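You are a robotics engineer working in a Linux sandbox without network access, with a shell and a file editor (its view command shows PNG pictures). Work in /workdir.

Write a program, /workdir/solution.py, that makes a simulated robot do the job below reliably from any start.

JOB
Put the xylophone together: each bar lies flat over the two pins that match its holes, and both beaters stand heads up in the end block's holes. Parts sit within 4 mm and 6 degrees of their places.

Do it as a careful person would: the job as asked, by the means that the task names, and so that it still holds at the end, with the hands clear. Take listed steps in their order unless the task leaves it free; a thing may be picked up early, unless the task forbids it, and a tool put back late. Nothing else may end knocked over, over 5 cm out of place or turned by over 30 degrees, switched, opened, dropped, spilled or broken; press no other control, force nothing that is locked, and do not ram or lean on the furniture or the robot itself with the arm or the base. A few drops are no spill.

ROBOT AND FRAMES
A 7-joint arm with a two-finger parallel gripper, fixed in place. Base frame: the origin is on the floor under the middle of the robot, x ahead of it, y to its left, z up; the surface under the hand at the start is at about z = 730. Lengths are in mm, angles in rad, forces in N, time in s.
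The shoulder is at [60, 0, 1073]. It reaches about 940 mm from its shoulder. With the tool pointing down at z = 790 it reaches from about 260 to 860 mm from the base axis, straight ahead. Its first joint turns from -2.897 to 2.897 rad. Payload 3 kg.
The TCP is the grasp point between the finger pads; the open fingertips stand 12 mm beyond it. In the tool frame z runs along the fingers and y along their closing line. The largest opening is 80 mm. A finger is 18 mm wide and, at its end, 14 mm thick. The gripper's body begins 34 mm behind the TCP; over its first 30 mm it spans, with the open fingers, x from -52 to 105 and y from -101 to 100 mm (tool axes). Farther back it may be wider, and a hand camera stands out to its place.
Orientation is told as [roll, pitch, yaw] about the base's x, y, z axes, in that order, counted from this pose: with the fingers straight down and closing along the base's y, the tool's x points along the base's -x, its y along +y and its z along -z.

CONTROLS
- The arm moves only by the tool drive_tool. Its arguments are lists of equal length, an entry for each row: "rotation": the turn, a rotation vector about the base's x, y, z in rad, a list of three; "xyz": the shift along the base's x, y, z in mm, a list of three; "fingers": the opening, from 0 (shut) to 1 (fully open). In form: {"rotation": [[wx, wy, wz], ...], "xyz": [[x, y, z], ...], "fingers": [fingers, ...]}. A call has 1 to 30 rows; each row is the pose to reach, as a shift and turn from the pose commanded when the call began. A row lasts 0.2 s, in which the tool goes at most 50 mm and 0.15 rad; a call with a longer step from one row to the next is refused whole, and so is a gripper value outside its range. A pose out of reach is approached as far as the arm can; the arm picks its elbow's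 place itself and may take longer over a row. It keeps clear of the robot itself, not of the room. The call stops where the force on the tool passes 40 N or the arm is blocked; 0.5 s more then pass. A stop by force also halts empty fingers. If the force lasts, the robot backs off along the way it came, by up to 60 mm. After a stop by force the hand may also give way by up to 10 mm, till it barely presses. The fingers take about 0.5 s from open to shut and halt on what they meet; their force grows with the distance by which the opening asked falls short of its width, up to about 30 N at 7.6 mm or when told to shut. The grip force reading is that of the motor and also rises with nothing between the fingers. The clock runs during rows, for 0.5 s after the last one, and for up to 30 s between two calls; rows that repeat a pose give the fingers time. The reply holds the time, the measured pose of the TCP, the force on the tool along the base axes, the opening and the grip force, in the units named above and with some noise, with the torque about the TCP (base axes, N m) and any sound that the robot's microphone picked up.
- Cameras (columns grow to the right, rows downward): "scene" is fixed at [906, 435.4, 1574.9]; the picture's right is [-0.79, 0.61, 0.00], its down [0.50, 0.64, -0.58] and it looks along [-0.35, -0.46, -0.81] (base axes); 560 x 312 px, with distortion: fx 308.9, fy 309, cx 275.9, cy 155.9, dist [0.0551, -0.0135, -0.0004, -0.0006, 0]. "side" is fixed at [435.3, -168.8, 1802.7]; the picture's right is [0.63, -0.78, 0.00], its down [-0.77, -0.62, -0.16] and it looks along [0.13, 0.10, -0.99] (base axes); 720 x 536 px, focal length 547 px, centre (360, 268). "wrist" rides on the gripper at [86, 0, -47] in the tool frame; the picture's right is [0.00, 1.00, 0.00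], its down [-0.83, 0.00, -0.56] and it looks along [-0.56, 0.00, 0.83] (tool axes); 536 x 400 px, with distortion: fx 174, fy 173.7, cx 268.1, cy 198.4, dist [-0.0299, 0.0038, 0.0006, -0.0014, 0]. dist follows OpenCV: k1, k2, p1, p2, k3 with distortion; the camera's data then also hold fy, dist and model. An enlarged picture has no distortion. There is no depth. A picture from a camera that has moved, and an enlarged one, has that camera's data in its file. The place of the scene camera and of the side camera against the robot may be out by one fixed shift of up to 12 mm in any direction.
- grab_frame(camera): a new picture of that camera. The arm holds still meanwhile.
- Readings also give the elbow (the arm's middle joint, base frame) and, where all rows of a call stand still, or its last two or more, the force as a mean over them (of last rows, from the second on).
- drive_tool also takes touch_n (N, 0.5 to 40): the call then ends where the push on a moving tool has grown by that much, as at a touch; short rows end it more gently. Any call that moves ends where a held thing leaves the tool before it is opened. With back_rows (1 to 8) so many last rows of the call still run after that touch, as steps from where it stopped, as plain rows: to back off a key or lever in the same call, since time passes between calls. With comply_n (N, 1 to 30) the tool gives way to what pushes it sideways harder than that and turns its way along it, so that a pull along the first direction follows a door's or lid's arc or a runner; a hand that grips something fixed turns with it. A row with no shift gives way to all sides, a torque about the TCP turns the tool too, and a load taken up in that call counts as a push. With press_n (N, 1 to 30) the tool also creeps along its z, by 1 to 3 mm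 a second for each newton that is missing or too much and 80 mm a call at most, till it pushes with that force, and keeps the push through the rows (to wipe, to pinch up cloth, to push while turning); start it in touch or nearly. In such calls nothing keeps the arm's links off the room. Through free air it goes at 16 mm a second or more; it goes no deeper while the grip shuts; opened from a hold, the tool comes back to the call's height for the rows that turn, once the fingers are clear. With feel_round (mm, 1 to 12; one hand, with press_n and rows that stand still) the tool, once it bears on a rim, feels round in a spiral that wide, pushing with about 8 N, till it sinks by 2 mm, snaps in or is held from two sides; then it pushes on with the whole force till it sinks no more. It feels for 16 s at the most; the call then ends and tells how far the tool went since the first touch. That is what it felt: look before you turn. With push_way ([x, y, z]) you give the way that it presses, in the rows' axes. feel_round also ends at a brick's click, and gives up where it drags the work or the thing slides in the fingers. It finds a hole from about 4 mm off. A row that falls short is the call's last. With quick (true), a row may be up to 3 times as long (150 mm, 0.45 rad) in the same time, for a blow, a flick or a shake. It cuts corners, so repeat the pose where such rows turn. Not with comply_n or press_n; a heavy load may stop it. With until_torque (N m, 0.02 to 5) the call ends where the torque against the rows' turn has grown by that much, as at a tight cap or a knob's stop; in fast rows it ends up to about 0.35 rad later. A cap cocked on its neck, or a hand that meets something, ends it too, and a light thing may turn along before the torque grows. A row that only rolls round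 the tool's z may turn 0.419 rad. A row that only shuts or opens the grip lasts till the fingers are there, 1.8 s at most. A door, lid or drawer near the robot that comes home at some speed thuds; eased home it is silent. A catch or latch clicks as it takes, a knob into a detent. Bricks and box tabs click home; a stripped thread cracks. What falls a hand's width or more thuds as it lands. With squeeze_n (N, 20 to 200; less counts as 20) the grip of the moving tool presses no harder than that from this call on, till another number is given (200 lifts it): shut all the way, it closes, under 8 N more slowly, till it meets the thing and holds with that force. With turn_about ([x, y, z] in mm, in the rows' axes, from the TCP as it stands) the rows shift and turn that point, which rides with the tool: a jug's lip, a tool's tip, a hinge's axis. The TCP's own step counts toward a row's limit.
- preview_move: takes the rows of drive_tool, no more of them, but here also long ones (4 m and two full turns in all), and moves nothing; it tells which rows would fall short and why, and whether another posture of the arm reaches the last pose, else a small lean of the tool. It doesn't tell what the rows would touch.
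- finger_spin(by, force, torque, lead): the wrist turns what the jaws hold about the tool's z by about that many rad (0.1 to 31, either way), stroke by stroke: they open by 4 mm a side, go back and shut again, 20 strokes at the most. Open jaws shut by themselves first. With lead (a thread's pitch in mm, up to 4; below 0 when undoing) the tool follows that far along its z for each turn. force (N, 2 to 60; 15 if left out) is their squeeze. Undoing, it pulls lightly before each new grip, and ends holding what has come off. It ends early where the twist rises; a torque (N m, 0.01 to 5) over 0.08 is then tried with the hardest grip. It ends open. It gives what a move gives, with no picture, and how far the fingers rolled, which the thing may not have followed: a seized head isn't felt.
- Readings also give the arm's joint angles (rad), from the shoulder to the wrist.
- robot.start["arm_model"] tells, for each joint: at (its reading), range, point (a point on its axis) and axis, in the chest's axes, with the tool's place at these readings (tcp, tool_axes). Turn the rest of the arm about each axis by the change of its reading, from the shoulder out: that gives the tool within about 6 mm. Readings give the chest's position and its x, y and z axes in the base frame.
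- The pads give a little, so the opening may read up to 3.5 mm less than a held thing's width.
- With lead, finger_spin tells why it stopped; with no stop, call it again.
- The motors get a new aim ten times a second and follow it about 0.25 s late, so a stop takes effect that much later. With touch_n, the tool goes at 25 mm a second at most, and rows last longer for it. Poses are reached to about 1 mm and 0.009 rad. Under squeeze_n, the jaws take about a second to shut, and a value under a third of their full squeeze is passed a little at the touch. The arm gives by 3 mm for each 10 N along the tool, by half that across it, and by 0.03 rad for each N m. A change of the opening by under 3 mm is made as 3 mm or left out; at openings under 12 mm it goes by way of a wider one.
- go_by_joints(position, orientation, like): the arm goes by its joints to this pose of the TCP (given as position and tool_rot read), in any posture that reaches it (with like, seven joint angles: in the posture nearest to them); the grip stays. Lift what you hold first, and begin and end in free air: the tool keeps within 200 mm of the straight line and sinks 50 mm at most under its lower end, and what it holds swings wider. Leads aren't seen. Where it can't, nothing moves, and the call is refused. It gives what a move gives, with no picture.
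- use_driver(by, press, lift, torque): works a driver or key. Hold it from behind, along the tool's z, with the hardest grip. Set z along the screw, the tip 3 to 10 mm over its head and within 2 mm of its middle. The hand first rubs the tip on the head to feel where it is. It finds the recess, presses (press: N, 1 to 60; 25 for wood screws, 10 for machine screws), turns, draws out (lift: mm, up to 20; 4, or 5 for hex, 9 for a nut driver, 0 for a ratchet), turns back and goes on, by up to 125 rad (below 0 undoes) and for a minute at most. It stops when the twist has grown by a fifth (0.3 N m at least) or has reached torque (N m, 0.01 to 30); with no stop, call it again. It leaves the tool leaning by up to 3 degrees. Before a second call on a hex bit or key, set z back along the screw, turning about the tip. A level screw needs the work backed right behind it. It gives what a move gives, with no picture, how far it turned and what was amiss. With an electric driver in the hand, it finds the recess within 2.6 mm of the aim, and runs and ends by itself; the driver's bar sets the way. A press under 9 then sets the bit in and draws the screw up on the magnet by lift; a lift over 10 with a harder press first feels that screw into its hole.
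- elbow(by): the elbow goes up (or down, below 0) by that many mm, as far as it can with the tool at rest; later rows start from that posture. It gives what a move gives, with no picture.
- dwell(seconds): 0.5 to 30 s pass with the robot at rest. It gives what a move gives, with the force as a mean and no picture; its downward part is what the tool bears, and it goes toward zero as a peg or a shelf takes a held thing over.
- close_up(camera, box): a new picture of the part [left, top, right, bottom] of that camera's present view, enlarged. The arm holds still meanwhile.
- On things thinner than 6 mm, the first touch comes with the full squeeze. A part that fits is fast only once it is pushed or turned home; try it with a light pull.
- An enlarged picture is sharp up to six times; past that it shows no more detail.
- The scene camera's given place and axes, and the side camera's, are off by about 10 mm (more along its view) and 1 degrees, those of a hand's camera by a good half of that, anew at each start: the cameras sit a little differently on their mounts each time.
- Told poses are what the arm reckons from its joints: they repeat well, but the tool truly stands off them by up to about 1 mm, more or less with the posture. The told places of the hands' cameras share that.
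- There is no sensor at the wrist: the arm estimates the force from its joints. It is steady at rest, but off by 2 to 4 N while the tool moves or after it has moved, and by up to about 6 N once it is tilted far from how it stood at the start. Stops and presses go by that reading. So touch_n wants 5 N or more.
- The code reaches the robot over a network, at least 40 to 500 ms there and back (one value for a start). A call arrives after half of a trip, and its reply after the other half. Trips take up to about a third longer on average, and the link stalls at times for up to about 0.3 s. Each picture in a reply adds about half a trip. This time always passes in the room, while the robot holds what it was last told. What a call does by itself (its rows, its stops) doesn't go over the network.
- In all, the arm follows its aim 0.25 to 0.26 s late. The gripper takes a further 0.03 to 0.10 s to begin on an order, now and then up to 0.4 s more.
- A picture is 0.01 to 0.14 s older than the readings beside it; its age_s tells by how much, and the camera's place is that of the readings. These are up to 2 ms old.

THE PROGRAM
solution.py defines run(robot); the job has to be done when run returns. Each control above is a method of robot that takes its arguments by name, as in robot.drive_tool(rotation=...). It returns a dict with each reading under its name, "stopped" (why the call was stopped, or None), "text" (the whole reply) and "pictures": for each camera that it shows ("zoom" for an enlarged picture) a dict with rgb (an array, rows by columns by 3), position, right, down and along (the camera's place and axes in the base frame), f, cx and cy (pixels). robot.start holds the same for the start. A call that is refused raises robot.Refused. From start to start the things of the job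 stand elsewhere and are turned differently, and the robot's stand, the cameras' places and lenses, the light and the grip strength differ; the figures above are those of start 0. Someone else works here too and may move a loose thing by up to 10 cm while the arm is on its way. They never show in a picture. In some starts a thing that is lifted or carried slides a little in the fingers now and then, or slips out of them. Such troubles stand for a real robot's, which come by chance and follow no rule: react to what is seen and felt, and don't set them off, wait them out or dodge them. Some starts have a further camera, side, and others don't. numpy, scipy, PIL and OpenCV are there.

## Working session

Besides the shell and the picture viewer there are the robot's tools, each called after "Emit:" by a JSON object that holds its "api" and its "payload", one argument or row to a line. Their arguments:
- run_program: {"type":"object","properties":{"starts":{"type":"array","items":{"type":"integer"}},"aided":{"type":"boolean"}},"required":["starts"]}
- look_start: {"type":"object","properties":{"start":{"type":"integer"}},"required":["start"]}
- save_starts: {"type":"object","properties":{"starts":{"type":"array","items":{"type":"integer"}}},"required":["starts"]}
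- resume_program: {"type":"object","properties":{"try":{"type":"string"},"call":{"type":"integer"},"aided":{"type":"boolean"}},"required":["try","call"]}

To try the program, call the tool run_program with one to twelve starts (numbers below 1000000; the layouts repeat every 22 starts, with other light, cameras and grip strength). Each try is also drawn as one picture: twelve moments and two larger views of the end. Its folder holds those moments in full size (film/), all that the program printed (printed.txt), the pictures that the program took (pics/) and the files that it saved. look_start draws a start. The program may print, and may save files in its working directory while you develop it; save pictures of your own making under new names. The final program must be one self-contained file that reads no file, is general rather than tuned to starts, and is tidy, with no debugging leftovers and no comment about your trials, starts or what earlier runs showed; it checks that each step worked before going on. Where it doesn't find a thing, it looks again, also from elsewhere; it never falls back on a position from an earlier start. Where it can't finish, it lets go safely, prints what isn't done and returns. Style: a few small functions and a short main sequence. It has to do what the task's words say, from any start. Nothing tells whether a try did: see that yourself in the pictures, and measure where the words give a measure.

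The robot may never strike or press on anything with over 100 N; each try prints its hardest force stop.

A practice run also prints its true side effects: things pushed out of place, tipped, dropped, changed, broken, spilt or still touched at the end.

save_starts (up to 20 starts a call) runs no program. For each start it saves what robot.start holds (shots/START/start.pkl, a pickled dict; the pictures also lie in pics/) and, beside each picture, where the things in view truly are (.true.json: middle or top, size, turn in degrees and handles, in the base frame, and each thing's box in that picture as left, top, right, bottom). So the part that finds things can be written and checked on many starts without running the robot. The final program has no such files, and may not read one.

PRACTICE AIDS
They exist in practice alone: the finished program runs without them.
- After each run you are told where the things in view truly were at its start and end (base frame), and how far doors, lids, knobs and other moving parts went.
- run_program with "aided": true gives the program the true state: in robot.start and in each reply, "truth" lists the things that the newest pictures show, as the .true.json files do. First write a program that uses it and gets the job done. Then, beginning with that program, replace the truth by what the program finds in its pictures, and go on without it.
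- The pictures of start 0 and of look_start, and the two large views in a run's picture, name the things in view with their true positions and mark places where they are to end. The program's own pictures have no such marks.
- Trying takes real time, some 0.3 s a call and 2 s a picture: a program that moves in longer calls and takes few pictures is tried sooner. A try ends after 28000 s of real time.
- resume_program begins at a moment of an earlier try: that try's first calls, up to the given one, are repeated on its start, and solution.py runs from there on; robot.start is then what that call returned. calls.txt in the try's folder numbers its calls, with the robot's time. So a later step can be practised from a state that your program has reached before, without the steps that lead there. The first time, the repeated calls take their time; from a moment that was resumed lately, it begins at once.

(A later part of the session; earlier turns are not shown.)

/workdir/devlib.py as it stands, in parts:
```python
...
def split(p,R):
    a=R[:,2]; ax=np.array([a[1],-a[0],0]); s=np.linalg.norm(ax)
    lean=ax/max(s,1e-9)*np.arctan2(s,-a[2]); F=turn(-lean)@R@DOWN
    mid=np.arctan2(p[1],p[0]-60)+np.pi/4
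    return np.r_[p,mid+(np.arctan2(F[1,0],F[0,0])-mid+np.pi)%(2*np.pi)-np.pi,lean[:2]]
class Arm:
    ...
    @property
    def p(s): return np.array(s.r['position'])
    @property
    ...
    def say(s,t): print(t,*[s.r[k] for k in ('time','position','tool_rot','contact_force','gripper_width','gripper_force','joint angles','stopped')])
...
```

```bash
cd /workdir; python3 - <<'E'
import json,cv2,numpy as np,collections
D=collections.defaultdict(list)
for s in range(22):
  for cam in ('wrist','side','scene'):
    im=cv2.imread(f'shots/{s}/pics/000_{cam}.png')[...,::-1]
    for t in json.load(open(f'shots/{s}/pics/000_{cam}.true.json'))['things']:
        if 'bar' in t['name'] and 'box' in t:
            b=t['box']; 
            if min(b[0],b[1])<=1 or b[2]>=im.shape[1]-1 or b[3]>=im.shape[0]-1: continue
            u,v=(b[0]+b[2])//2,(b[1]+b[3])//2
            c=np.median(im[v-1:v+2,u-1:u+2].reshape(-1,3),0)
            D[t['name'].split()[0],cam].append(cv2.cvtColor(np.float32([[c]])/255,cv2.COLOR_RGB2HSV)[0,0])
np.set_printoptions(precision=2,suppress=True,linewidth=200)
for k in sorted(D):
    a=np.array(D[k]); h=a[:,0]
    if k[0] in('red','orange'): h=(h+180)%360-180
    print(k,len(a),np.percentile(h,[0,10,50,90,100]).round(),np.percentile(a[:,1],[0,10,50,90]),np.percentile(a[:,2],[0,50,100]))
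E
```

```text
('blue', 'scene') 22 [223. 225. 227. 229. 230.] [0.47 0.53 0.6  0.63] [0.68 0.83 0.98]
('blue', 'side') 22 [225. 226. 227. 229. 255.] [0.14 0.54 0.6  0.63] [0.45 0.77 1.  ]
('blue', 'wrist') 21 [223. 225. 226. 228. 229.] [0.51 0.56 0.63 0.7 ] [0.57 0.8  0.96]
('green', 'scene') 22 [108. 116. 123. 130. 136.] [0.39 0.42 0.51 0.53] [0.49 0.65 0.77]
('green', 'side') 22 [105. 117. 126. 132. 135.] [0.34 0.37 0.41 0.5 ] [0.55 0.63 0.79]
('green', 'wrist') 18 [109. 117. 123. 130. 134.] [0.4  0.46 0.51 0.55] [0.46 0.62 0.77]
('orange', 'scene') 22 [12. 19. 22. 23. 25.] [0.36 0.59 0.76 0.85] [0.81 0.93 1.  ]
('orange', 'side') 22 [10. 14. 16. 20. 22.] [0.38 0.48 0.64 0.73] [0.83 0.96 1.  ]
('orange', 'wrist') 21 [19. 20. 21. 23. 24.] [0.67 0.69 0.77 0.82] [0.74 0.95 1.  ]
('pink', 'scene') 22 [300. 311. 325. 335. 341.] [0.2  0.27 0.38 0.44] [0.82 0.94 1.  ]
('pink', 'side') 22 [303. 308. 330. 336. 347.] [0.25 0.29 0.4  0.45] [0.82 0.95 1.  ]
('pink', 'wrist') 21 [317. 321. 329. 336. 343.] [0.33 0.35 0.43 0.47] [0.75 0.95 1.  ]
('purple', 'scene') 22 [261. 269. 272. 276. 285.] [0.33 0.49 0.61 0.63] [0.56 0.73 0.95]
('purple', 'side') 22 [265. 266. 271. 278. 297.] [0.4  0.45 0.48 0.56] [0.6  0.72 0.94]
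('purple', 'wrist') 19 [262. 268. 273. 276. 290.] [0.53 0.57 0.6  0.62] [0.51 0.69 0.87]
('red', 'scene') 22 [-8. -7. -2.  1.  3.] [0.48 0.52 0.62 0.69] [0.68 0.86 1.  ]
('red', 'side') 22 [-11.  -6.  -2.   0.   3.] [0.5  0.56 0.62 0.68] [0.7  0.87 1.  ]
('red', 'wrist') 21 [-4. -2. -0.  1.  3.] [0.62 0.63 0.7  0.75] [0.64 0.84 0.97]
('teal', 'scene') 22 [169. 179. 184. 188. 194.] [0.33 0.44 0.71 0.73] [0.5  0.67 0.93]
('teal', 'side') 22 [169. 182. 186. 190. 191.] [0.4  0.43 0.55 0.62] [0.55 0.67 0.92]
('teal', 'wrist') 22 [172. 179. 183. 186. 188.] [0.62 0.63 0.66 0.7 ] [0.46 0.62 0.78]
('yellow', 'scene') 21 [36. 37. 43. 49. 55.] [0.29 0.42 0.66 0.73] [0.78 0.92 1.  ]
('yellow', 'side') 22 [37. 38. 42. 48. 50.] [0.41 0.51 0.64 0.73] [0.79 0.94 1.  ]
('yellow', 'wrist') 21 [40. 41. 43. 48. 49.] [0.63 0.65 0.74 0.77] [0.71 0.91 1.  ]
```

```bash
mkdir -p /workdir/src; cd /workdir; cat > src/a_head.py <<'E'
"""Puts the xylophone together.

Every part is found by fitting its outline to pictures of the hand camera, whose mount is
first calibrated on the xylophone's frame. Lengths are in mm, poses are 4x4 matrices.
"""
import cv2
import numpy as np
from numpy.linalg import inv, norm
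from scipy.ndimage import gaussian_filter1d
from scipy.optimize import least_squares
from scipy.spatial.transform import Rotation

X, Y, Z = np.eye(3)
TABLE = 730.0
SHOULDER = np.array([60.0, 0.0, 1073.0])
FINGERTIP = 12.0                    # how far the fingers stand beyond the TCP
FINGERS_DOWN = np.diag([-1.0, 1.0, -1.0])


class Trouble(Exception):
    """A step did not work."""


# ---------------------------------------------------------------- geometry

def turn(vector):
    return Rotation.from_rotvec(vector).as_matrix()


def turn_between(a, b):
    """The rotation vector, in the base frame, that takes pose a's axes to pose b's."""
    return Rotation.from_matrix(b[:3, :3] @ a[:3, :3].T).as_rotvec()


def pose(place=(0, 0, 0), axes=np.eye(3)):
    matrix = np.eye(4)
    matrix[:3, :3], matrix[:3, 3] = axes, place
    return matrix


def step(six):
    """A small motion from a shift in mm and a turn in hundredths of a radian."""
    return pose(six[:3], turn(six[3:] / 100))


def apply(matrix, points):
    return np.asarray(points, float) @ matrix[:3, :3].T + matrix[:3, 3]


def raised(matrix, by):
    return pose(by * Z) @ matrix


def unit(vectors):
    return vectors / np.maximum(norm(vectors, axis=-1, keepdims=True), 1e-9)


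def heading(vector):
    return np.arctan2(vector[1], vector[0])


def wrap(angle):
    return (angle + np.pi) % (2 * np.pi) - np.pi


E
cat > src/b_models.py <<'E'
# ---------------------------------------------------------------- the parts' shapes
# An outline has a row for each sample: its place, the edge's direction, the way out of
# the shape, and what the inside looks like.

PLAIN, DARK, OWN = 0, 1, 2


def samples(places, along, out, inside):
    count = len(places)
    return np.c_[places, np.broadcast_to(along, (count, 3)),
                 np.broadcast_to(out, (count, 3)), np.full(count, inside)]


def line(a, b, out, inside, every=3.0):
    count = max(int(norm(b - a) / every), 2)
    places = a + np.outer((np.arange(count) + 0.5) / count, b - a)
    return samples(places, unit(b - a), out, inside)


def ring(centre, axis, radius, inside, count=16):
    first = unit(np.cross(axis, X if abs(axis[0]) < 0.9 else Y))
    angle = np.arange(count)[:, None] * 2 * np.pi / count
    out = np.cos(angle) * first + np.sin(angle) * np.cross(axis, first)
    return samples(centre + radius * out, np.cross(axis, out), out, inside)


def rod(a, b, radius, eye, every=3.0):
    """The two flanks of a round rod as the eye sees them."""
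    axis = unit(b - a)
    sight = (eye - a) - (eye - a) @ axis * axis
    sine = min(radius / max(norm(sight), 1e-6), 1.0)
    flanks = [sine * unit(sight) + side * np.sqrt(1 - sine ** 2) * np.cross(axis, unit(sight))
              for side in (-1, 1)]
    return np.vstack([line(a + radius * out, b + radius * out, out, PLAIN, every)
                      for out in flanks])


class Box:
    def __init__(self, size, where):
        self.half, self.where = np.asarray(size, float) / 2, where

    def at(self, matrix):
        return Box(2 * self.half, matrix @ self.where)

    def outline(self, eye, inside):
        """Samples of the edges that part a face in view from one that is turned away."""
        eye, axes, rows = apply(inv(self.where), eye), np.eye(3), []
        for a, b, c in ((0, 1, 2), (1, 2, 0), (2, 0, 1)):
            for sb, sc in ((1, 1), (1, -1), (-1, 1), (-1, -1)):
                if (sb * eye[b] > self.half[b]) != (sc * eye[c] > self.half[c]):
                    out = sb * axes[b] + sc * axes[c]
                    ends = [apply(self.where, (out + s * axes[a]) * self.half) for s in (-1, 1)]
                    rows.append(line(*ends, self.where[:3, :3] @ unit(out), inside))
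        return np.vstack(rows) if rows else np.zeros((0, 10))

    def hides(self, eye, points, margin=0.5):
        back = inv(self.where)
        eye, half = apply(back, eye), self.half + margin
        sight = apply(back, points) - eye + 1e-9
        low, high = (-half - eye) / sight, (half - eye) / sight
        enters, leaves = np.minimum(low, high).max(-1), np.maximum(low, high).min(-1)
        return (enters < leaves) & (enters < 1) & (leaves > 0)

    def distance(self, points):
        return norm(np.maximum(abs(apply(inv(self.where), points)) - self.half, 0), axis=-1)


def darkness(rgb):
    return -2.5 * np.log(rgb[..., 0] + 10)


class Frame:
    """Origin under its middle, y from the beaters' block to the wide end, z up."""
    name = "frame"
    FELT, PIN_TOP, BLOCK_TOP, HOLE_DEPTH = 40.0, 64.0, 38.0, 30.0
    SLOTS = -121.5 + 37.0 * np.arange(8)            # the pairs of pins along y
    SPANS = 60.4 + 4.44 * np.arange(8)              # from pin to pin in each pair
    HOLES = np.array([[28.0, -157.0, BLOCK_TOP], [-28.0, -157.0, BLOCK_TOP]])
    HOLE_RADIUS, PIN_RADIUS, FELT_WIDTH = 4.6, 2.4, 11.6
    BLOCK, END = (105.0, 33.7, 38.0, -157.0), (135.0, 18.0, 38.0, 165.0)
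    face, grain, turns = 39.0, 3.0, np.radians(np.arange(0, 360, 2))
    freedom = np.array([20, 20, 0, 0, 0, 20.0])

    def __init__(self):
        self.ends = [Box(end[:3], pose([0, end[3], end[2] / 2])) for end in (self.BLOCK, self.END)]
        slope = (self.SPANS[1] - self.SPANS[0]) / 2 / (self.SLOTS[1] - self.SLOTS[0])
        middle = self.SPANS.mean() / 2, self.SLOTS.mean()
        rails = [pose([s * middle[0], middle[1], 0], turn(-s * slope * Z)) for s in (-1, 1)]
        self.felts = [Box((self.FELT_WIDTH, 292, 2), raised(r, self.FELT - 1)) for r in rails]
        self.boxes = self.ends + [Box((14, 296, 38), raised(r, 19)) for r in rails]
        self.pins = [np.array([s * span / 2, y, self.FELT])
                     for y, span in zip(self.SLOTS, self.SPANS) for s in (-1, 1)]

    tone = staticmethod(darkness)

    def outline(self, eye):
        ends = np.vstack([box.outline(eye, DARK) for box in self.ends])
        felts = np.vstack([box.outline(eye, DARK) for box in self.felts])
        rows = [ends[ends[:, 2] > 12], felts[abs(felts[:, 4]) > 0.9][::2]]
        rows += [ring(hole, Z, self.HOLE_RADIUS, DARK, 24) for hole in self.HOLES]
        rows += [rod(pin + 5 * Z, pin + 19 * Z, self.PIN_RADIUS, eye, 4)
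                 for pin in self.pins if norm((eye - pin)[:2]) > 0.4 * (eye - pin)[2]]
        rows = np.vstack(rows)
        hidden = np.any([box.hides(eye, rows[:, :3], -0.7) for box in self.boxes], axis=0)
        return rows[~hidden]

    def seat(self, bar):
        """Where a bar lies on the pair of pins that matches its holes."""
        slot = np.argmin(abs(self.SPANS - bar.span))
        return pose([0, self.SLOTS[slot], self.FELT + bar.THICK / 2])


class Bar:
    """Origin in its middle, x along it, z through its holes."""
    WIDTH, THICK, HOLE_RADIUS = 25.0, 12.7, 3.6
    face, grain, turns = THICK / 2, 1.5, np.radians(np.arange(0, 180, 3))
    freedom = np.array([20, 20, 20, 3, 10, 20.0])

    def __init__(self, colour, length, hue, hue_range, saturation):
        self.name, self.length, self.span = colour + " bar", length, 0.555 * length
        self.hue, self.hue_range, self.saturation = hue, hue_range, saturation
        self.boxes = [Box((length, self.WIDTH, self.THICK), pose())]

    def tone(self, rgb):
        hue, saturation, _ = cv2.split(cv2.cvtColor(np.float32(rgb / 255), cv2.COLOR_RGB2HSV))
        off = ((hue - self.hue + 180) % 360 - 180) / self.hue_range
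        return np.exp(-off ** 2 / 2) * np.clip((saturation - self.saturation) / 0.2, 0, 1)

    def outline(self, eye):
        top = np.sign(eye[2]) * self.THICK / 2 * Z
        holes = [ring(top + s * self.span / 2 * X, Z, self.HOLE_RADIUS, DARK)
                 for s in (-1, 1) if abs(eye[2]) > 0.3 * norm(eye)]
        return np.vstack([self.boxes[0].outline(eye, OWN)] + holes)


class Beater:
    """Origin in its middle, x from the handle's end to the head."""
    name = "beater"
    LENGTH, RADIUS, HEAD = 159.0, 3.75, 10.9
    TIP, BALL = -LENGTH / 2 * X, (LENGTH / 2 - HEAD) * X
    face, grain, turns = 0.0, 1.5, np.radians(np.arange(0, 360, 2))
    freedom = np.array([20, 20, 20, 0, 10, 20.0])
    boxes = [Box((LENGTH, 2 * RADIUS, 2 * RADIUS), pose()), Box([2 * HEAD] * 3, pose(BALL))]

    @staticmethod
    def tone(rgb):
        return 2.5 * np.log(rgb.min(-1) + 20)

    def outline(self, eye):
        sight, sine = unit(eye - self.BALL), self.HEAD / norm(eye - self.BALL)
        ball = ring(self.BALL + sine * self.HEAD * sight, sight,
                    self.HEAD * np.sqrt(1 - sine ** 2), OWN, 48)
        shaft = rod(self.TIP + 2 * X, self.BALL - self.HEAD * X, self.RADIUS, eye)
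        shaft = shaft[unit(eye - shaft[:, :3]) @ sight < np.sqrt(1 - sine ** 2)]
        end = ring(self.TIP, X, self.RADIUS - 0.4, PLAIN)
        end = end[end[:, 6:9] @ unit(eye * [0, 1, 1]) * np.sign(eye[0] - self.TIP[0]) > 0.5]
        end[:, 6:9] = -X
        return np.vstack([ball, shaft, end])


FRAME = Frame()
BARS = [Bar("red", 165, 358, 7, 0.35), Bar("orange", 157, 19, 5, 0.5),
        Bar("yellow", 149, 44, 6, 0.45), Bar("green", 141, 122, 22, 0.15),
        Bar("teal", 133, 182, 15, 0.2), Bar("blue", 125, 226, 13, 0.25),
        Bar("purple", 117, 274, 15, 0.25), Bar("pink", 109, 328, 13, 0.15)]


def hand_boxes(opening):
    """The gripper's body and fingers in the tool frame."""
    boxes = [Box((62, 204, 70), pose([0, 0, -69]))]
    for side in (-1, 1):
        boxes.append(Box((18, 14, 24), pose([0, side * (opening / 2 + 7), 0])))
        boxes.append(Box((21, 28, 26), pose([0, side * (opening / 2 + 15), -23])))
    return boxes


E
cat > src/c_vision.py <<'E'
# ---------------------------------------------------------------- seeing

def camera_pose(picture):
    axes = np.array([picture["right"], picture["down"], picture["along"]], float).T
    return pose(picture["position"], Rotation.from_matrix(axes).as_matrix())


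class View:
    """An undistorted picture, its camera's pose, and the boxes that may block the sight."""

    def __init__(self, picture, camera, hand=None, screens=()):
        self.rgb = cv2.GaussianBlur(np.float32(picture["rgb"]), (0, 0), 0.7)
        self.f, self.centre = picture["f"], np.array([picture["cx"], picture["cy"]])
        self.camera, self.hand, self.screens = camera, hand, list(screens)

    def pixels(self, points):
        local = apply(inv(self.camera), points)
        return np.float32(local[..., :2] / np.maximum(local[..., 2:], 1e-3) * self.f + self.centre)

    def colours(self, points):
        return cv2.remap(self.rgb, self.pixels(points).clip(-1, 9999), None, cv2.INTER_LINEAR,
                         borderMode=cv2.BORDER_REPLICATE)

    def sees(self, points):
        pixels = self.pixels(points)
        seen = ((pixels > 2) & (pixels < np.array(self.rgb.shape[1::-1]) - 3)).all(-1)
        for box in self.screens:
            seen &= ~box.hides(self.camera[:3, 3], points)
        return seen


def edge_strength(model, colours, inside, blur):
    """How much each step of the colour profiles looks like the way out of the model."""
    def slope(values):
        return gaussian_filter1d(values, blur, axis=1, order=1, mode="nearest") * 2.5 * blur

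    strength = norm(slope(colours), axis=-1) / (colours.mean((1, 2))[:, None] + 30)
    for kind, tone in ((DARK, darkness), (OWN, model.tone)):
        rows = inside == kind
        if rows.any():
            fall = -slope(tone(colours[rows]))
            strength[rows] *= np.clip((0.25 if kind == OWN else 0) + 3 * fall, 0, 1)
    return strength


def match(view, model, where, reach):
    """Seeks each outline sample's edge up to `reach` mm to either side.

    Gives the samples in sight, the edges as planes through the camera, and which were found.
    """
    eye = view.camera[:3, 3]
    rows = model.outline(apply(inv(where), eye))
    rows = rows[view.sees(apply(where, rows[:, :3]))]
    if len(rows) == 0:
        return rows, np.zeros((0, 3)), np.zeros(0, bool)
    places = apply(where, rows[:, :3])
    along, out = rows[:, 3:6] @ where[:3, :3].T, rows[:, 6:9] @ where[:3, :3].T
    across = unit(np.cross(along, places - eye))
    across *= np.sign((across * out).sum(1))[:, None]
    pixel = np.median(norm(places - eye, axis=1)) / view.f
    offsets = np.linspace(-1, 1, 49) * (reach + 2 * pixel)
    spacing = offsets[1] - offsets[0]
    profile = places[:, None] + offsets[:, None] * across[:, None]
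    colours = np.mean([view.colours(profile + s * along[:, None]) for s in (-0.5, 0, 0.5)], axis=0)
    strength = edge_strength(model, colours, rows[:, 9], max(0.6 * pixel / spacing, 1.2))
    peaks = (strength >= np.roll(strength, 1, 1)) & (strength > np.roll(strength, -1, 1))
    merit = (peaks * np.sqrt(strength) * np.exp(-0.5 * (offsets / reach) ** 2))[:, 2:-2]
    best, index = merit.argmax(1) + 2, np.arange(len(rows))
    before, peak, after = (strength[index, best + k] for k in (-1, 0, 1))
    shift = np.clip((after - before) / (2 * (2 * peak - before - after) + 1e-9), -1, 1)
    edges = places + (offsets[best] + shift * spacing)[:, None] * across
    planes = unit(np.cross(along, edges - eye)) @ view.camera[:3, :3]
    return rows, planes, (merit.max(1) > 0) & (peak > 0.05)


def misfit(rows, planes, in_camera):
    return (apply(in_camera, rows[:, :3]) * planes).sum(1)


def fit(views, model, start, freedom=None, reaches=(6, 4, 2.5, 1.5, 1)):
    """Moves the model onto the pictures' edges; gives its pose and the share that agrees.

    `freedom` tells how far each of the six ways to move is left to the pictures.
    """
    freedom = model.freedom if freedom is None else np.asarray(freedom, float)
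    free, six = freedom > 0, np.zeros(6)
    for reach in reaches:
        matches = [match(view, model, start @ step(six), reach) for view in views]
        found = [(rows[ok], planes[ok], inv(view.camera) @ start)
                 for view, (rows, planes, ok) in zip(views, matches)]
        if sum(len(rows) for rows, _, _ in found) < 25:
            return start, 0.0

        def errors(values):
            six[free] = values
            moved = step(six)
            return np.concatenate([misfit(rows, planes, base @ moved) for rows, planes, base in found]
                                  + [0.5 * values / freedom[free]])

        six[free] = least_squares(errors, six[free], loss="cauchy", f_scale=reach / 4, max_nfev=15).x
    where = start @ step(six)
    return where, agreement(views, model, where)


def agreement(views, model, where):
    """The share of the outline that lies on edges; each kind of edge has its say."""
    kinds, hits = [], []
    for view in views:
        rows, planes, ok = match(view, model, where, 1.5)
        kinds.append(rows[:, 9])
        hits.append(ok & (abs(misfit(rows, planes, inv(view.camera) @ where)) < 0.7))
    kinds, hits = np.concatenate(kinds), np.concatenate(hits)
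    if len(hits) < 40:
        return 0.0
    return float(np.mean([hits.mean()] + [hits[kinds == kind].mean() for kind in np.unique(kinds)]))


def plan_maps(view, model, middle, half):
    """The picture as seen from above at one height: the model's tone, and the edges' directions."""
    ticks = np.arange(-half, half + 1) * model.grain
    grid = np.dstack(np.meshgrid(ticks, ticks) + (np.zeros((len(ticks),) * 2),)) + middle
    rgb = view.colours(grid)
    seen = cv2.erode(np.float32(view.sees(grid)), np.ones((3, 3)))
    logs = np.log(rgb + 20)
    dx, dy = (cv2.Sobel(logs, cv2.CV_32F, *order, scale=1 / 8) for order in ((1, 0), (0, 1)))
    total = (dx * dx + dy * dy).sum(-1) + 0.004
    tone = np.float32(model.tone(rgb))
    if not isinstance(model, Bar):
        tone = np.tanh(1.5 * (tone - cv2.blur(tone, (21, 21))))
    maps = np.dstack([tone, (dx * dx - dy * dy).sum(-1) / total, (2 * dx * dy).sum(-1) / total])
    return cv2.GaussianBlur(maps * seen[..., None], (0, 0), 0.8)


def template(model, rows, yaw, half):
    """What plan_maps should show where the outline `rows` lies turned by yaw."""
    places, out = rows[:, :3] @ turn(yaw * Z).T, unit((rows[:, 6:9] @ turn(yaw * Z).T)[:, :2])
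    toned = rows[:, 9] == (DARK if model is FRAME else OWN)
    angle = 2 * np.arctan2(out[:, 1], out[:, 0])
    picture = np.zeros((2 * half + 1, 2 * half + 1, 3), np.float32)
    for channel, offset, weights in ((0, -3.5, toned / toned.sum()), (0, 4, -0.5 * toned / toned.sum()),
                                     (1, 0, np.cos(angle) / len(rows)), (2, 0, np.sin(angle) / len(rows))):
        u, v = np.rint((places[:, :2] + offset * out) / model.grain + half).astype(int).T
        np.add.at(picture[..., channel], (v, u), weights)
    return picture


def search(view, model, middle, radius, heights, lying=np.eye(4), count=4):
    """The likeliest level poses of the model within `radius` of a place, best first."""
    rows = model.outline(apply(inv(lying), 1e4 * Z))
    rows = np.c_[apply(lying, rows[:, :3]), rows[:, 3:6], rows[:, 6:9] @ lying[:3, :3].T, rows[:, 9]]
    half, room = int((norm(rows[:, :2], axis=1).max() + 6) / model.grain) + 1, int(radius / model.grain)
    maps = [plan_maps(view, model, np.array([*middle[:2], z + model.face]), half + room) for z in heights]
    peaks = []
    for yaw in model.turns:
        pattern = template(model, rows, yaw, half)
        for z, plan in zip(heights, maps):
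            scores = cv2.matchTemplate(plan, pattern, cv2.TM_CCORR)
            for _ in range(2):
                _, score, _, spot = cv2.minMaxLoc(scores)
                peaks.append((score, *(middle[:2] + (np.array(spot) - room) * model.grain), z, yaw))
                cv2.circle(scores, spot, int(30 / model.grain), -9, -1)
    chosen = []
    for _, x, y, z, yaw in sorted(peaks, reverse=True):
        guess = pose([x, y, z], turn(yaw * Z)) @ lying
        if all(norm((guess - other)[:2, 3]) > 15 or guess[:3, 0] @ other[:3, 0] < 0.9 for other in chosen):
            chosen.append(guess)
            if len(chosen) == count:
                break
    return chosen


def calibrate(views, sightings, mount):
    """Finds the hand camera's mount and the frame's pose from views of the frame.

    `sightings` are the frame's poses as each view alone has them.
    """
    middle = np.median([where[:3, 3] for where in sightings], axis=0)
    start = pose(middle, turn(heading(np.sum([where[:3, 0] for where in sightings], axis=0)) * Z))
    values = np.zeros(10)

    def result(values):
        return mount @ step(values[:6]), start @ step(np.r_[values[6:9], 0, 0, values[9]])

    for reach in (1.5, 2, 1.5, 1):
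        matches = [match(view, FRAME, where, reach) for view, where in zip(views, sightings)]

        def errors(values):
            camera, frame = result(values)
            return np.concatenate([misfit(rows[ok], planes[ok], inv(view.hand @ camera) @ frame)
                                   for view, (rows, planes, ok) in zip(views, matches)])

        if not values.any():
            values = least_squares(errors, values, loss="soft_l1").x
        values = least_squares(errors, values, loss="cauchy", f_scale=0.5).x
        camera, frame = result(values)
        sightings = [frame] * len(views)
        for view in views:
            view.camera = view.hand @ camera
    return camera, frame


E
cat > dv.py <<'E'
import sys,glob,json,pickle,time,numpy as np,cv2
exec(''.join(open(f).read() for f in sorted(glob.glob('/workdir/src/*.py'))))
np.set_printoptions(precision=2,suppress=True,linewidth=200)
def undist(p):
    p=dict(p)
    if 'dist' in p:
        K=np.array([[p['f'],0,p['cx']],[0,p['fy'],p['cy']],[0,0,1]]); K2=K.copy(); K2[1,1]=p['f']
        p['rgb']=cv2.undistort(p['rgb'],K,np.array(p['dist']),None,K2)
    return p
def desc(T): return np.r_[T[:3,3],np.degrees(heading(T[:3,0])),np.degrees(np.arcsin(np.clip(T[2,0],-1,1))),np.degrees(np.arcsin(np.clip(T[2,1],-1,1)))]
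def draw(view,model,T,k=2,im=None):
    if im is None: im=cv2.resize(np.clip(view.rgb,0,255).astype(np.uint8),None,fx=k,fy=k,interpolation=cv2.INTER_CUBIC)
    rows,pl,ok=match(view,model,T,1.5)
    if len(rows):
        e=abs(misfit(rows,pl,inv(view.camera)@T))
        for uv,g in zip(view.pixels(apply(T,rows[:,:3])),ok&(e<.7)): cv2.circle(im,tuple(int(round((x+.5)*k-.5)) for x in uv),1,(0,255,0) if g else (255,0,255),-1)
    return im
def sheet(ims,cols,name='m.png'):
    h=max(i.shape[0] for i in ims); w=max(i.shape[1] for i in ims)
    M=np.zeros((h*((len(ims)+cols-1)//cols),w*cols,3),np.uint8)
    for i,im in enumerate(ims): M[i//cols*h:i//cols*h+im.shape[0],i%cols*w:i%cols*w+im.shape[1]]=im
    cv2.imwrite(name,M[...,::-1])
E
cat > t1.py <<'E'
from dv import *
tr={}
for s in range(22):
    st=pickle.load(open(f'shots/{s}/start.pkl','rb'))
    th=[t for f in glob.glob(f'shots/{s}/pics/*.true.json') for t in json.load(open(f))['things'] if t['name']=='red xylophone bar'][0]
    yaw=np.radians(th['yaw']+90); c=np.array(th['centre'])+turn(yaw*Z)@[80,-295,0]
    out=[]
    for cam in st['pictures']:
        p=undist(st['pictures'][cam]); v=View(p,camera_pose(p))
        if cam=='wrist':
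            H=pose(st['position'],Rotation.from_euler('xyz',st['tool_rot']).as_matrix()@FINGERS_DOWN); v.screens=[b.at(H) for b in hand_boxes(80)]
        t=time.time(); g=search(v,FRAME,np.array([350,0,0.]),700,[742],count=2)
        out.append(f'{cam} {desc(g[0])[:2]-c[:2]} {np.degrees(wrap(heading(g[0][:3,0])-yaw)):.0f} ({time.time()-t:.1f}s)')
    print(s,*out,flush=True)
E
python3 t1.py
```

```text
0 scene [ 36. -13.] 0 (3.3s) wrist [ 3. -7.] 0 (3.5s) side [3. 5.] 0 (3.3s)
1 scene [-10.  12.] 0 (3.5s) wrist [-13.   3.] 0 (3.5s) side [-4.  6.] 0 (3.3s)
2 scene [18.  1.] 0 (3.2s) wrist [0. 1.] 0 (3.4s) side [-3.  7.] 0 (3.1s)
3 scene [-18.   9.] 2 (3.1s) wrist [-9. 15.] 0 (3.2s) side [ 0. 24.] 0 (3.0s)
4 scene [30. -1.] 0 (2.9s) wrist [-33.  17.] 2 (3.2s) side [-9. -1.] 0 (2.9s)
5 scene [12. -8.] 0 (3.2s) wrist [-6. -8.] 0 (3.4s) side [ 9. -8.] 0 (3.2s)
6 scene [21.83  5.03] -1 (3.3s) wrist [3.83 2.03] -1 (3.5s) side [18.83 -6.97] -1 (3.3s)
7 scene [42.83 -6.97] 1 (3.2s) wrist [-14.17  -0.97] 1 (3.5s) side [ 6.83 -9.97] 1 (3.3s)
8 scene [-3. 37.] 0 (3.3s) wrist [-12.   7.] 0 (3.6s) side [12. -5.] 0 (3.4s)
9 scene [-17.17  -9.97] -1 (3.4s) wrist [-2.17  2.03] 1 (3.3s) side [  3.83 -12.97] 1 (3.2s)
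10 scene [ 18. -32.] 0 (3.3s) wrist [0. 7.] -2 (3.4s) side [ 0. -5.] 0 (3.3s)
11 scene [-3. -1.] 0 (3.2s) wrist [-9.  8.] 0 (3.5s) side [-6. -7.] 0 (3.6s)
12 scene [-9.  7.] 0 (3.3s) wrist [3. 4.] 0 (3.4s) side [-6. -2.] 0 (2.9s)
13 scene [-12.   9.] 0 (2.9s) wrist [-6.  3.] 0 (3.1s) side [-24.   3.] 0 (3.1s)
14 scene [14. -7.] 0 (3.1s) wrist [-4.  2.] 0 (3.3s) side [-1. -7.] 0 (3.1s)
15 scene [14.  5.] 0 (3.2s) wrist [-7. -1.] 0 (3.5s) side [-10.   8.] 0 (3.2s)
16 scene [ -6. -13.] -2 (3.2s) wrist [-45.  41.] -174 (3.3s) side [ 0. -7.] 0 (3.0s)
17 scene [  6. -18.] 0 (3.1s) wrist [-3.  0.] 0 (3.4s) side [-6. -3.] 0 (3.2s)
18 scene [-12.  34.] 0 (3.2s) wrist [-18.   4.] 0 (3.4s) side [-12. -17.] 0 (3.2s)
19 scene [-46.   1.] 0 (3.3s) wrist [-10.   7.] -2 (3.5s) side [-1. -8.] 0 (3.5s)
20 scene [ 0. 27.] 0 (3.6s) wrist [3. 6.] 0 (3.5s) side [ 6. 18.] 0 (3.3s)
21 scene [-28.  75.] -2 (3.1s) wrist [-1.  0.] 0 (3.2s) side [ 2. 12.] 0 (3.1s)
```

```bash
cd /workdir; cat > src/d_arm.py <<'E'
# ---------------------------------------------------------------- moving

def attitude(yaw, lean=(0, 0, 0)):
    """Tool axes: fingers down, turned by yaw, then leaned by a level rotation vector."""
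    return turn(lean) @ turn(yaw * Z) @ FINGERS_DOWN


def wrist_turn(hand):
    """The pose as place, yaw and lean; the yaw is the one within the last joint's range."""
    sideways = np.cross(-Z, hand[:3, 2])
    lean = unit(sideways) * np.arctan2(norm(sideways), -hand[2, 2])
    yaw = heading(-turn(-lean) @ hand[:3, 0])
    middle = heading(hand[:3, 3] - SHOULDER) + np.pi / 4
    return np.r_[hand[:3, 3], middle + wrap(yaw - middle), lean]


def stretch(hand):
    """How far the arm would have to stretch, in mm, beyond what it does with ease."""
    wrist = apply(hand, -207 * Z) - SHOULDER
    along = wrist @ hand[:3, 2]
    return np.hypot(along, norm(wrist - along * hand[:3, 2]) - 88) - 711


def path(start, goal, stride):
    """Poses from start to goal, at most `stride` mm (or that many 300ths of a radian) apart."""
    a, b = wrist_turn(start), wrist_turn(goal)
    count = int(max(norm(b[:3] - a[:3]), 300 * (abs(b[3] - a[3]) + norm(b[4:] - a[4:]))) / stride) + 1
    return [pose(q[:3], attitude(q[3], q[4:])) for q in np.linspace(a, b, count + 1)[1:]]


def surface_points(boxes, every=20):
    points = []
    for box in boxes:
        ticks = [np.linspace(-h, h, int(2 * h / every) + 2) for h in box.half]
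        points.append(apply(box.where, np.stack(np.meshgrid(*ticks), -1).reshape(-1, 3)))
    return np.vstack(points)


def hand_hull(opening, every=20):
    """Points on the fingers, the body, the camera and the wrist, in the tool frame."""
    more = [Box((80, 36, 40), pose([66, 0, -54])), Box((104, 104, 130), pose([0, 0, -165]))]
    return surface_points(hand_boxes(opening) + more, every)


class Arm:
    """The robot's controls in terms of absolute poses."""

    def __init__(self, robot):
        self.robot, self.state = robot, robot.start
        self.aim, self.opening = self.hand, 80.0
        self.lens = robot.start["pictures"]["wrist"]
        self.mount = inv(self.hand) @ camera_pose(self.lens)

    @property
    def hand(self):
        axes = Rotation.from_euler("xyz", self.state["tool_rot"]).as_matrix() @ FINGERS_DOWN
        return pose(self.state["position"], axes)

    @property
    def width(self):
        return self.state["gripper_width"]

    def drive(self, poses, **options):
        """Runs through the poses; gives False if the arm was stopped or fell short."""
        for first in range(0, len(poses), 21):
            rows = poses[first:first + 21]
            self.state = self.robot.drive_tool(
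                xyz=[(row - self.aim)[:3, 3].tolist() for row in rows],
                rotation=[turn_between(self.aim, row).tolist() for row in rows],
                fingers=[self.opening / 80] * len(rows), **options)
            if self.state["stopped"] or "out of reach" in self.state["text"]:
                self.aim = self.hand
                return False
            # The reckoned aim is drawn toward the measured pose, so that it cannot drift.
            last = rows[-1]
            self.aim = pose(0.7 * last[:3, 3] + 0.3 * self.hand[:3, 3],
                            turn(0.3 * turn_between(last, self.hand)) @ last[:3, :3])
        return True

    def move(self, *goals, stride=30):
        poses = [self.aim]
        for goal in goals:
            poses += path(poses[-1], goal, stride)
        if not self.drive(poses[1:] + poses[-1:]):
            raise Trouble(self.state["stopped"] or "a pose is out of reach")

    def feel_to(self, goal, stride=4, force=7):
        """Goes toward the goal till something is touched; gives the way that is left."""
        self.drive(path(self.aim, goal, stride) + [goal], touch_n=force)
        return norm((goal - self.hand)[:3, 3])

    def grip(self, opening):
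        self.opening = opening
        self.drive([self.aim] * 3)

    def facing(self, target, axes, distance, angle=0.35):
        """The hand's pose that has the target that far from the camera, leaned to stay in reach."""
        seen_at = self.mount[:3, 3] + distance * np.array([-np.sin(angle), 0, np.cos(angle)])
        outward = unit(np.cross(target - SHOULDER, Z))
        for lean in np.arange(0, 1.0, 0.05):
            leaned = turn(lean * outward) @ axes
            hand = pose(target - leaned @ seen_at, leaned)
            if stretch(hand) < -10:
                break
        return hand

    def look(self, points=None, screens=()):
        """A picture of the hand camera, enlarged to the points if they are given."""
        height, width = self.lens["rgb"].shape[:2]
        size = np.array([width, height])
        low, high = np.zeros(2), size
        if points is not None:
            pixels = View(self.lens, self.hand @ self.mount).pixels(points).clip(0, size)
            middle = (pixels.min(0) + pixels.max(0)) / 2
            half = size / 2 * np.clip((np.ptp(pixels, axis=0) + 24) / size, 0.2, 1).max()
            middle = middle.clip(half, size - half)
            low, high = middle - half, middle + half
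        box = [int(round(edge)) for edge in (*low, *high)]
        picture = self.robot.close_up(camera="wrist", box=box)["pictures"]["zoom"]
        hand = self.hand
        own = [box.at(hand) for box in hand_boxes(self.width)]
        return View(picture, hand @ self.mount, hand, own + list(screens))

    def look_from_room(self, camera):
        height, width = self.robot.start["pictures"][camera]["rgb"].shape[:2]
        picture = self.robot.close_up(camera=camera, box=[0, 0, width, height])["pictures"]["zoom"]
        return View(picture, camera_pose(picture))


E
cat src/*.py > solution.py; cat >> solution.py <<'E'
import pickle
def run(robot):
    arm=Arm(robot); log=[]
    cu=robot.close_up
    class R:
        start=robot.start
        def __getattr__(s,n): return getattr(robot,n)
        def close_up(s,**k):
            r=cu(**k); log.append(dict(pic=r['pictures']['zoom'],hand=arm.hand,width=arm.width,truth=r.get('truth'),state={k:v for k,v in arm.state.items() if k!='pictures'})); return r
    arm.robot=R()
    v=arm.look_from_room('scene'); g=search(v,FRAME,np.array([350,0,0.]),700,[742],count=1)[0]
    h=heading(g[:3,3]-SHOULDER); c=apply(g,40*Z)
    arm.move(arm.facing(c,attitude(h),250),stride=42); v=arm.look()
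    g=search(v,FRAME,c,120,[730,742,754],count=1)[0]; g,sc=fit([v],FRAME,g,[20]*6,(8,6,4,2.5,1.5)); print(g[:3,3],sc)
    g=pose([*g[:2,3],742],turn(heading(g[:3,0])*Z)); h=heading(g[:3,0]); H=turn(h*Z)
    for y,yaw,lean,d,ang in ((-70,1.57,(0,0,0),150,.35),(-80,0,(.5,0,0),170,.35),(-80,0,(0,0,0),130,.35),(0,0,(0,-.45,0),190,.35),(0,0,(0,.35,0),170,.35),(80,0,(0,0,0),130,.35),(80,0,(-.5,0,0),170,.35),(70,-1.57,(0,0,0),150,.35)):
        arm.move(arm.facing(apply(g,[0,y,40]),attitude(h+yaw,H@lean),d,ang),stride=42)
        arm.look(apply(g,[[sx*70,np.clip(y+sy*130,-180,180),40] for sx in(-1,1) for sy in (-1,1)]))
    for y in (295,-295):
        arm.move(arm.facing(apply(g,[-20,y,20]),attitude(h),200,.3),stride=42); arm.look(apply(g,[[-20+sx*160,y+sy*130,20] for sx in(-1,1) for sy in (-1,1)])); arm.look()
        arm.move(arm.facing(apply(g,[116,y,20]),attitude(h),130,.3),stride=42); arm.look(apply(g,[[116+sx*30,y+sy*100,20] for sx in(-1,1) for sy in (-1,1)]))
    pickle.dump(dict(log=log,g=g,mount=arm.mount),open('log.pkl','wb'))
E
```

```text
(no output)
```

Emit:
{"api": "run_program", "payload": {
  "starts": [0,2,6,20],
  "aided": true
}}

```text
start 0: the program ran to its end; ended at 43 s after 29 calls; force stops 0; side effects: none; picture: runs/008_start0/film.png
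truly, at the start (base frame, mm): red xylophone bar middle [597.0, 215.0, 755.0], turned -90.0 degrees; orange xylophone bar middle [662.0, -375.0, 755.0], turned -90.0 degrees; yellow xylophone bar middle [727.0, 215.0, 755.0], turned -90.0 degrees; green xylophone bar middle [532.0, -375.0, 755.0], turned -90.0 degrees; teal xylophone bar middle [727.0, -375.0, 755.0], turned -90.0 degrees; blue xylophone bar middle [532.0, 215.0, 755.0], turned -90.0 degrees; purple xylophone bar middle [597.0, -375.0, 755.0], turned -90.0 degrees; pink xylophone bar middle [662.0, 215.0, 755.0], turned -90.0 degrees; xylophone beater middle [793.0, 205.0, 762.0], turned 0.0 degrees; xylophone beater middle [793.0, -365.0, 762.0], turned 180.0 degrees; xylophone frame middle [677.0, -80.0, 774.0], turned -90.0 degrees; plywood board middle [657.0, -80.0, 746.0], turned -90.0 degrees
truly, at the end (base frame, mm): red xylophone bar middle [597.0, 215.0, 755.0], turned -90.0 degrees; orange xylophone bar middle [662.0, -375.0, 755.0], turned -90.0 degrees; yellow xylophone bar middle [727.0, 215.0, 755.0], turned -90.0 degrees; green xylophone bar middle [532.0, -375.0, 755.0], turned -90.0 degrees; teal xylophone bar middle [727.0, -375.0, 755.0], turned -90.0 degrees; blue xylophone bar middle [532.0, 215.0, 755.0], turned -90.0 degrees; purple xylophone bar middle [597.0, -375.0, 755.0], turned -90.0 degrees; pink xylophone bar middle [662.0, 215.0, 755.0], turned -90.0 degrees; xylophone beater middle [793.0, 205.0, 762.0], turned 0.0 degrees; xylophone beater middle [793.0, -365.0, 762.0], turned 180.0 degrees; red t-shirt middle [969.0, -367.0, 761.0], its own corners (two of the hem, then the upper outer ends) [[946.0, -396.0, 731.0], [954.0, -332.0, 731.0], [945.0, -280.0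, 731.0], [1007.0, -406.0, 731.0]], the middle of its top edge [981.0, -345.0, 788.0], 20% lying open; folded blue t-shirt middle [936.0, -612.0, 761.0], turned -90.0 degrees; folded yellow t-shirt middle [938.0, -617.0, 740.0], turned -91.0 degrees; xylophone frame middle [677.0, -80.0, 774.0], turned -90.0 degrees; plywood board middle [657.0, -80.0, 746.0], turned -90.0 degrees
[681.80491244 -87.62287061 735.35259647] 0.6765798890255054

start 2: the program ran to its end; ended at 43 s after 29 calls; force stops 0; side effects: none; picture: runs/008_start2/film.png
truly, at the start (base frame, mm): red xylophone bar middle [597.0, 315.0, 755.0], turned -90.0 degrees; orange xylophone bar middle [662.0, -275.0, 755.0], turned -90.0 degrees; yellow xylophone bar middle [727.0, 315.0, 755.0], turned -90.0 degrees; green xylophone bar middle [532.0, -275.0, 755.0], turned -90.0 degrees; teal xylophone bar middle [727.0, -275.0, 755.0], turned -90.0 degrees; blue xylophone bar middle [532.0, 315.0, 755.0], turned -90.0 degrees; purple xylophone bar middle [597.0, -275.0, 755.0], turned -90.0 degrees; pink xylophone bar middle [662.0, 315.0, 755.0], turned -90.0 degrees; xylophone beater middle [793.0, 305.0, 762.0], turned 0.0 degrees; xylophone beater middle [793.0, -265.0, 762.0], turned 180.0 degrees; xylophone frame middle [677.0, 20.0, 774.0], turned -90.0 degrees; plywood board middle [657.0, 20.0, 746.0], turned -90.0 degrees
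truly, at the end (base frame, mm): red xylophone bar middle [597.0, 315.0, 755.0], turned -90.0 degrees; orange xylophone bar middle [662.0, -275.0, 755.0], turned -90.0 degrees; yellow xylophone bar middle [727.0, 315.0, 755.0], turned -90.0 degrees; green xylophone bar middle [532.0, -275.0, 755.0], turned -90.0 degrees; teal xylophone bar middle [727.0, -275.0, 755.0], turned -90.0 degrees; blue xylophone bar middle [532.0, 315.0, 755.0], turned -90.0 degrees; purple xylophone bar middle [597.0, -275.0, 755.0], turned -90.0 degrees; pink xylophone bar middle [662.0, 315.0, 755.0], turned -90.0 degrees; xylophone beater middle [793.0, 305.0, 762.0], turned 0.0 degrees; xylophone beater middle [793.0, -265.0, 762.0], turned 180.0 degrees; red t-shirt middle [969.0, -267.0, 761.0], its own corners (two of the hem, then the upper outer ends) [[946.0, -296.0, 731.0], [954.0, -233.0, 731.0], [945.0, -180.0, 731.0], [1007.0, -306.0, 731.0]], the middle of its top edge [981.0, -246.0, 788.0], 20% lying open; folded blue t-shirt middle [945.0, -505.0, 761.0], turned -92.0 degrees; folded yellow t-shirt middle [947.0, -512.0, 740.0], turned -93.0 degrees; xylophone frame middle [677.0, 20.0, 774.0], turned -90.0 degrees; plywood board middle [657.0, 20.0, 746.0], turned -90.0 degrees
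[671.94531327  22.16699734 748.90446769] 0.7626773086802666

start 6: the program ran to its end; ended at 43 s after 29 calls; force stops 0; side effects: none; picture: runs/008_start6/film.png
truly, at the start (base frame, mm): red xylophone bar middle [270.0, 645.0, 755.0], turned -45.0 degrees; orange xylophone bar middle [733.0, 274.0, 755.0], turned -45.0 degrees; yellow xylophone bar middle [362.0, 737.0, 755.0], turned -45.0 degrees; green xylophone bar middle [641.0, 182.0, 755.0], turned -45.0 degrees; teal xylophone bar middle [779.0, 320.0, 755.0], turned -45.0 degrees; blue xylophone bar middle [224.0, 599.0, 755.0], turned -45.0 degrees; purple xylophone bar middle [687.0, 228.0, 755.0], turned -45.0 degrees; pink xylophone bar middle [316.0, 691.0, 755.0], turned -45.0 degrees; xylophone beater middle [416.0, 776.0, 762.0], turned 45.0 degrees; xylophone beater middle [818.0, 373.0, 762.0], turned -135.0 degrees
truly, at the end (base frame, mm): red xylophone bar middle [270.0, 645.0, 755.0], turned -45.0 degrees; orange xylophone bar middle [733.0, 274.0, 755.0], turned -45.0 degrees; yellow xylophone bar middle [362.0, 737.0, 755.0], turned -45.0 degrees; green xylophone bar middle [641.0, 182.0, 755.0], turned -45.0 degrees; teal xylophone bar middle [779.0, 320.0, 755.0], turned -45.0 degrees; blue xylophone bar middle [224.0, 599.0, 755.0], turned -45.0 degrees; purple xylophone bar middle [687.0, 228.0, 755.0], turned -45.0 degrees; pink xylophone bar middle [316.0, 691.0, 755.0], turned -45.0 degrees; xylophone beater middle [416.0, 776.0, 762.0], turned 45.0 degrees; xylophone beater middle [818.0, 373.0, 762.0], turned -135.0 degrees; red t-shirt middle [945.0, 496.0, 761.0], its own corners (two of the hem, then the upper outer ends) [[949.0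, 460.0, 731.0], [909.0, 510.0, 731.0], [866.0, 541.0, 731.0], [999.0, 496.0, 731.0]], the middle of its top edge [938.0, 521.0, 788.0], 20% lying open; folded blue t-shirt middle [1088.0, 329.0, 761.0], turned -45.0 degrees; folded yellow t-shirt middle [1093.0, 327.0, 740.0], turned -46.0 degrees; xylophone frame middle [535.0, 493.0, 774.0], turned -45.0 degrees; plywood board middle [521.0, 479.0, 746.0], turned -45.0 degrees
[537.37044473 496.25291186 744.21021347] 0.7483567409088759

start 20: the program ran to its end; ended at 40 s after 29 calls; force stops 0; side effects: none; picture: runs/008_start20/film.png
truly, at the start (base frame, mm): red xylophone bar middle [597.0, 265.0, 755.0], turned -90.0 degrees; orange xylophone bar middle [662.0, -325.0, 755.0], turned -90.0 degrees; yellow xylophone bar middle [727.0, 265.0, 755.0], turned -90.0 degrees; green xylophone bar middle [532.0, -325.0, 755.0], turned -90.0 degrees; teal xylophone bar middle [727.0, -325.0, 755.0], turned -90.0 degrees; blue xylophone bar middle [532.0, 265.0, 755.0], turned -90.0 degrees; purple xylophone bar middle [597.0, -325.0, 755.0], turned -90.0 degrees; pink xylophone bar middle [662.0, 265.0, 755.0], turned -90.0 degrees; xylophone beater middle [793.0, 255.0, 762.0], turned 0.0 degrees; xylophone beater middle [793.0, -315.0, 762.0], turned 180.0 degrees; xylophone frame middle [677.0, -30.0, 774.0], turned -90.0 degrees; plywood board middle [657.0, -30.0, 746.0], turned -90.0 degrees
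truly, at the end (base frame, mm): red xylophone bar middle [597.0, 265.0, 755.0], turned -90.0 degrees; orange xylophone bar middle [662.0, -325.0, 755.0], turned -90.0 degrees; yellow xylophone bar middle [727.0, 265.0, 755.0], turned -90.0 degrees; green xylophone bar middle [532.0, -325.0, 755.0], turned -90.0 degrees; teal xylophone bar middle [727.0, -325.0, 755.0], turned -90.0 degrees; blue xylophone bar middle [532.0, 265.0, 755.0], turned -90.0 degrees; purple xylophone bar middle [597.0, -325.0, 755.0], turned -90.0 degrees; pink xylophone bar middle [662.0, 265.0, 755.0], turned -90.0 degrees; xylophone beater middle [793.0, 255.0, 762.0], turned 0.0 degrees; xylophone beater middle [793.0, -315.0, 762.0], turned 180.0 degrees; red t-shirt middle [969.0, -317.0, 761.0], its own corners (two of the hem, then the upper outer ends) [[946.0, -346.0, 731.0], [954.0, -283.0, 731.0], [945.0, -230.0, 731.0], [1007.0, -356.0, 731.0]], the middle of its top edge [981.0, -296.0, 788.0], 20% lying open; folded blue t-shirt middle [944.0, -550.0, 761.0], turned -96.0 degrees; folded yellow t-shirt middle [945.0, -560.0, 740.0], turned -97.0 degrees; xylophone frame middle [677.0, -30.0, 774.0], turned -90.0 degrees; plywood board middle [657.0, -30.0, 746.0], turned -90.0 degrees
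[691.05114859 -35.01241515 729.56905873] 0.6578219357028562
```

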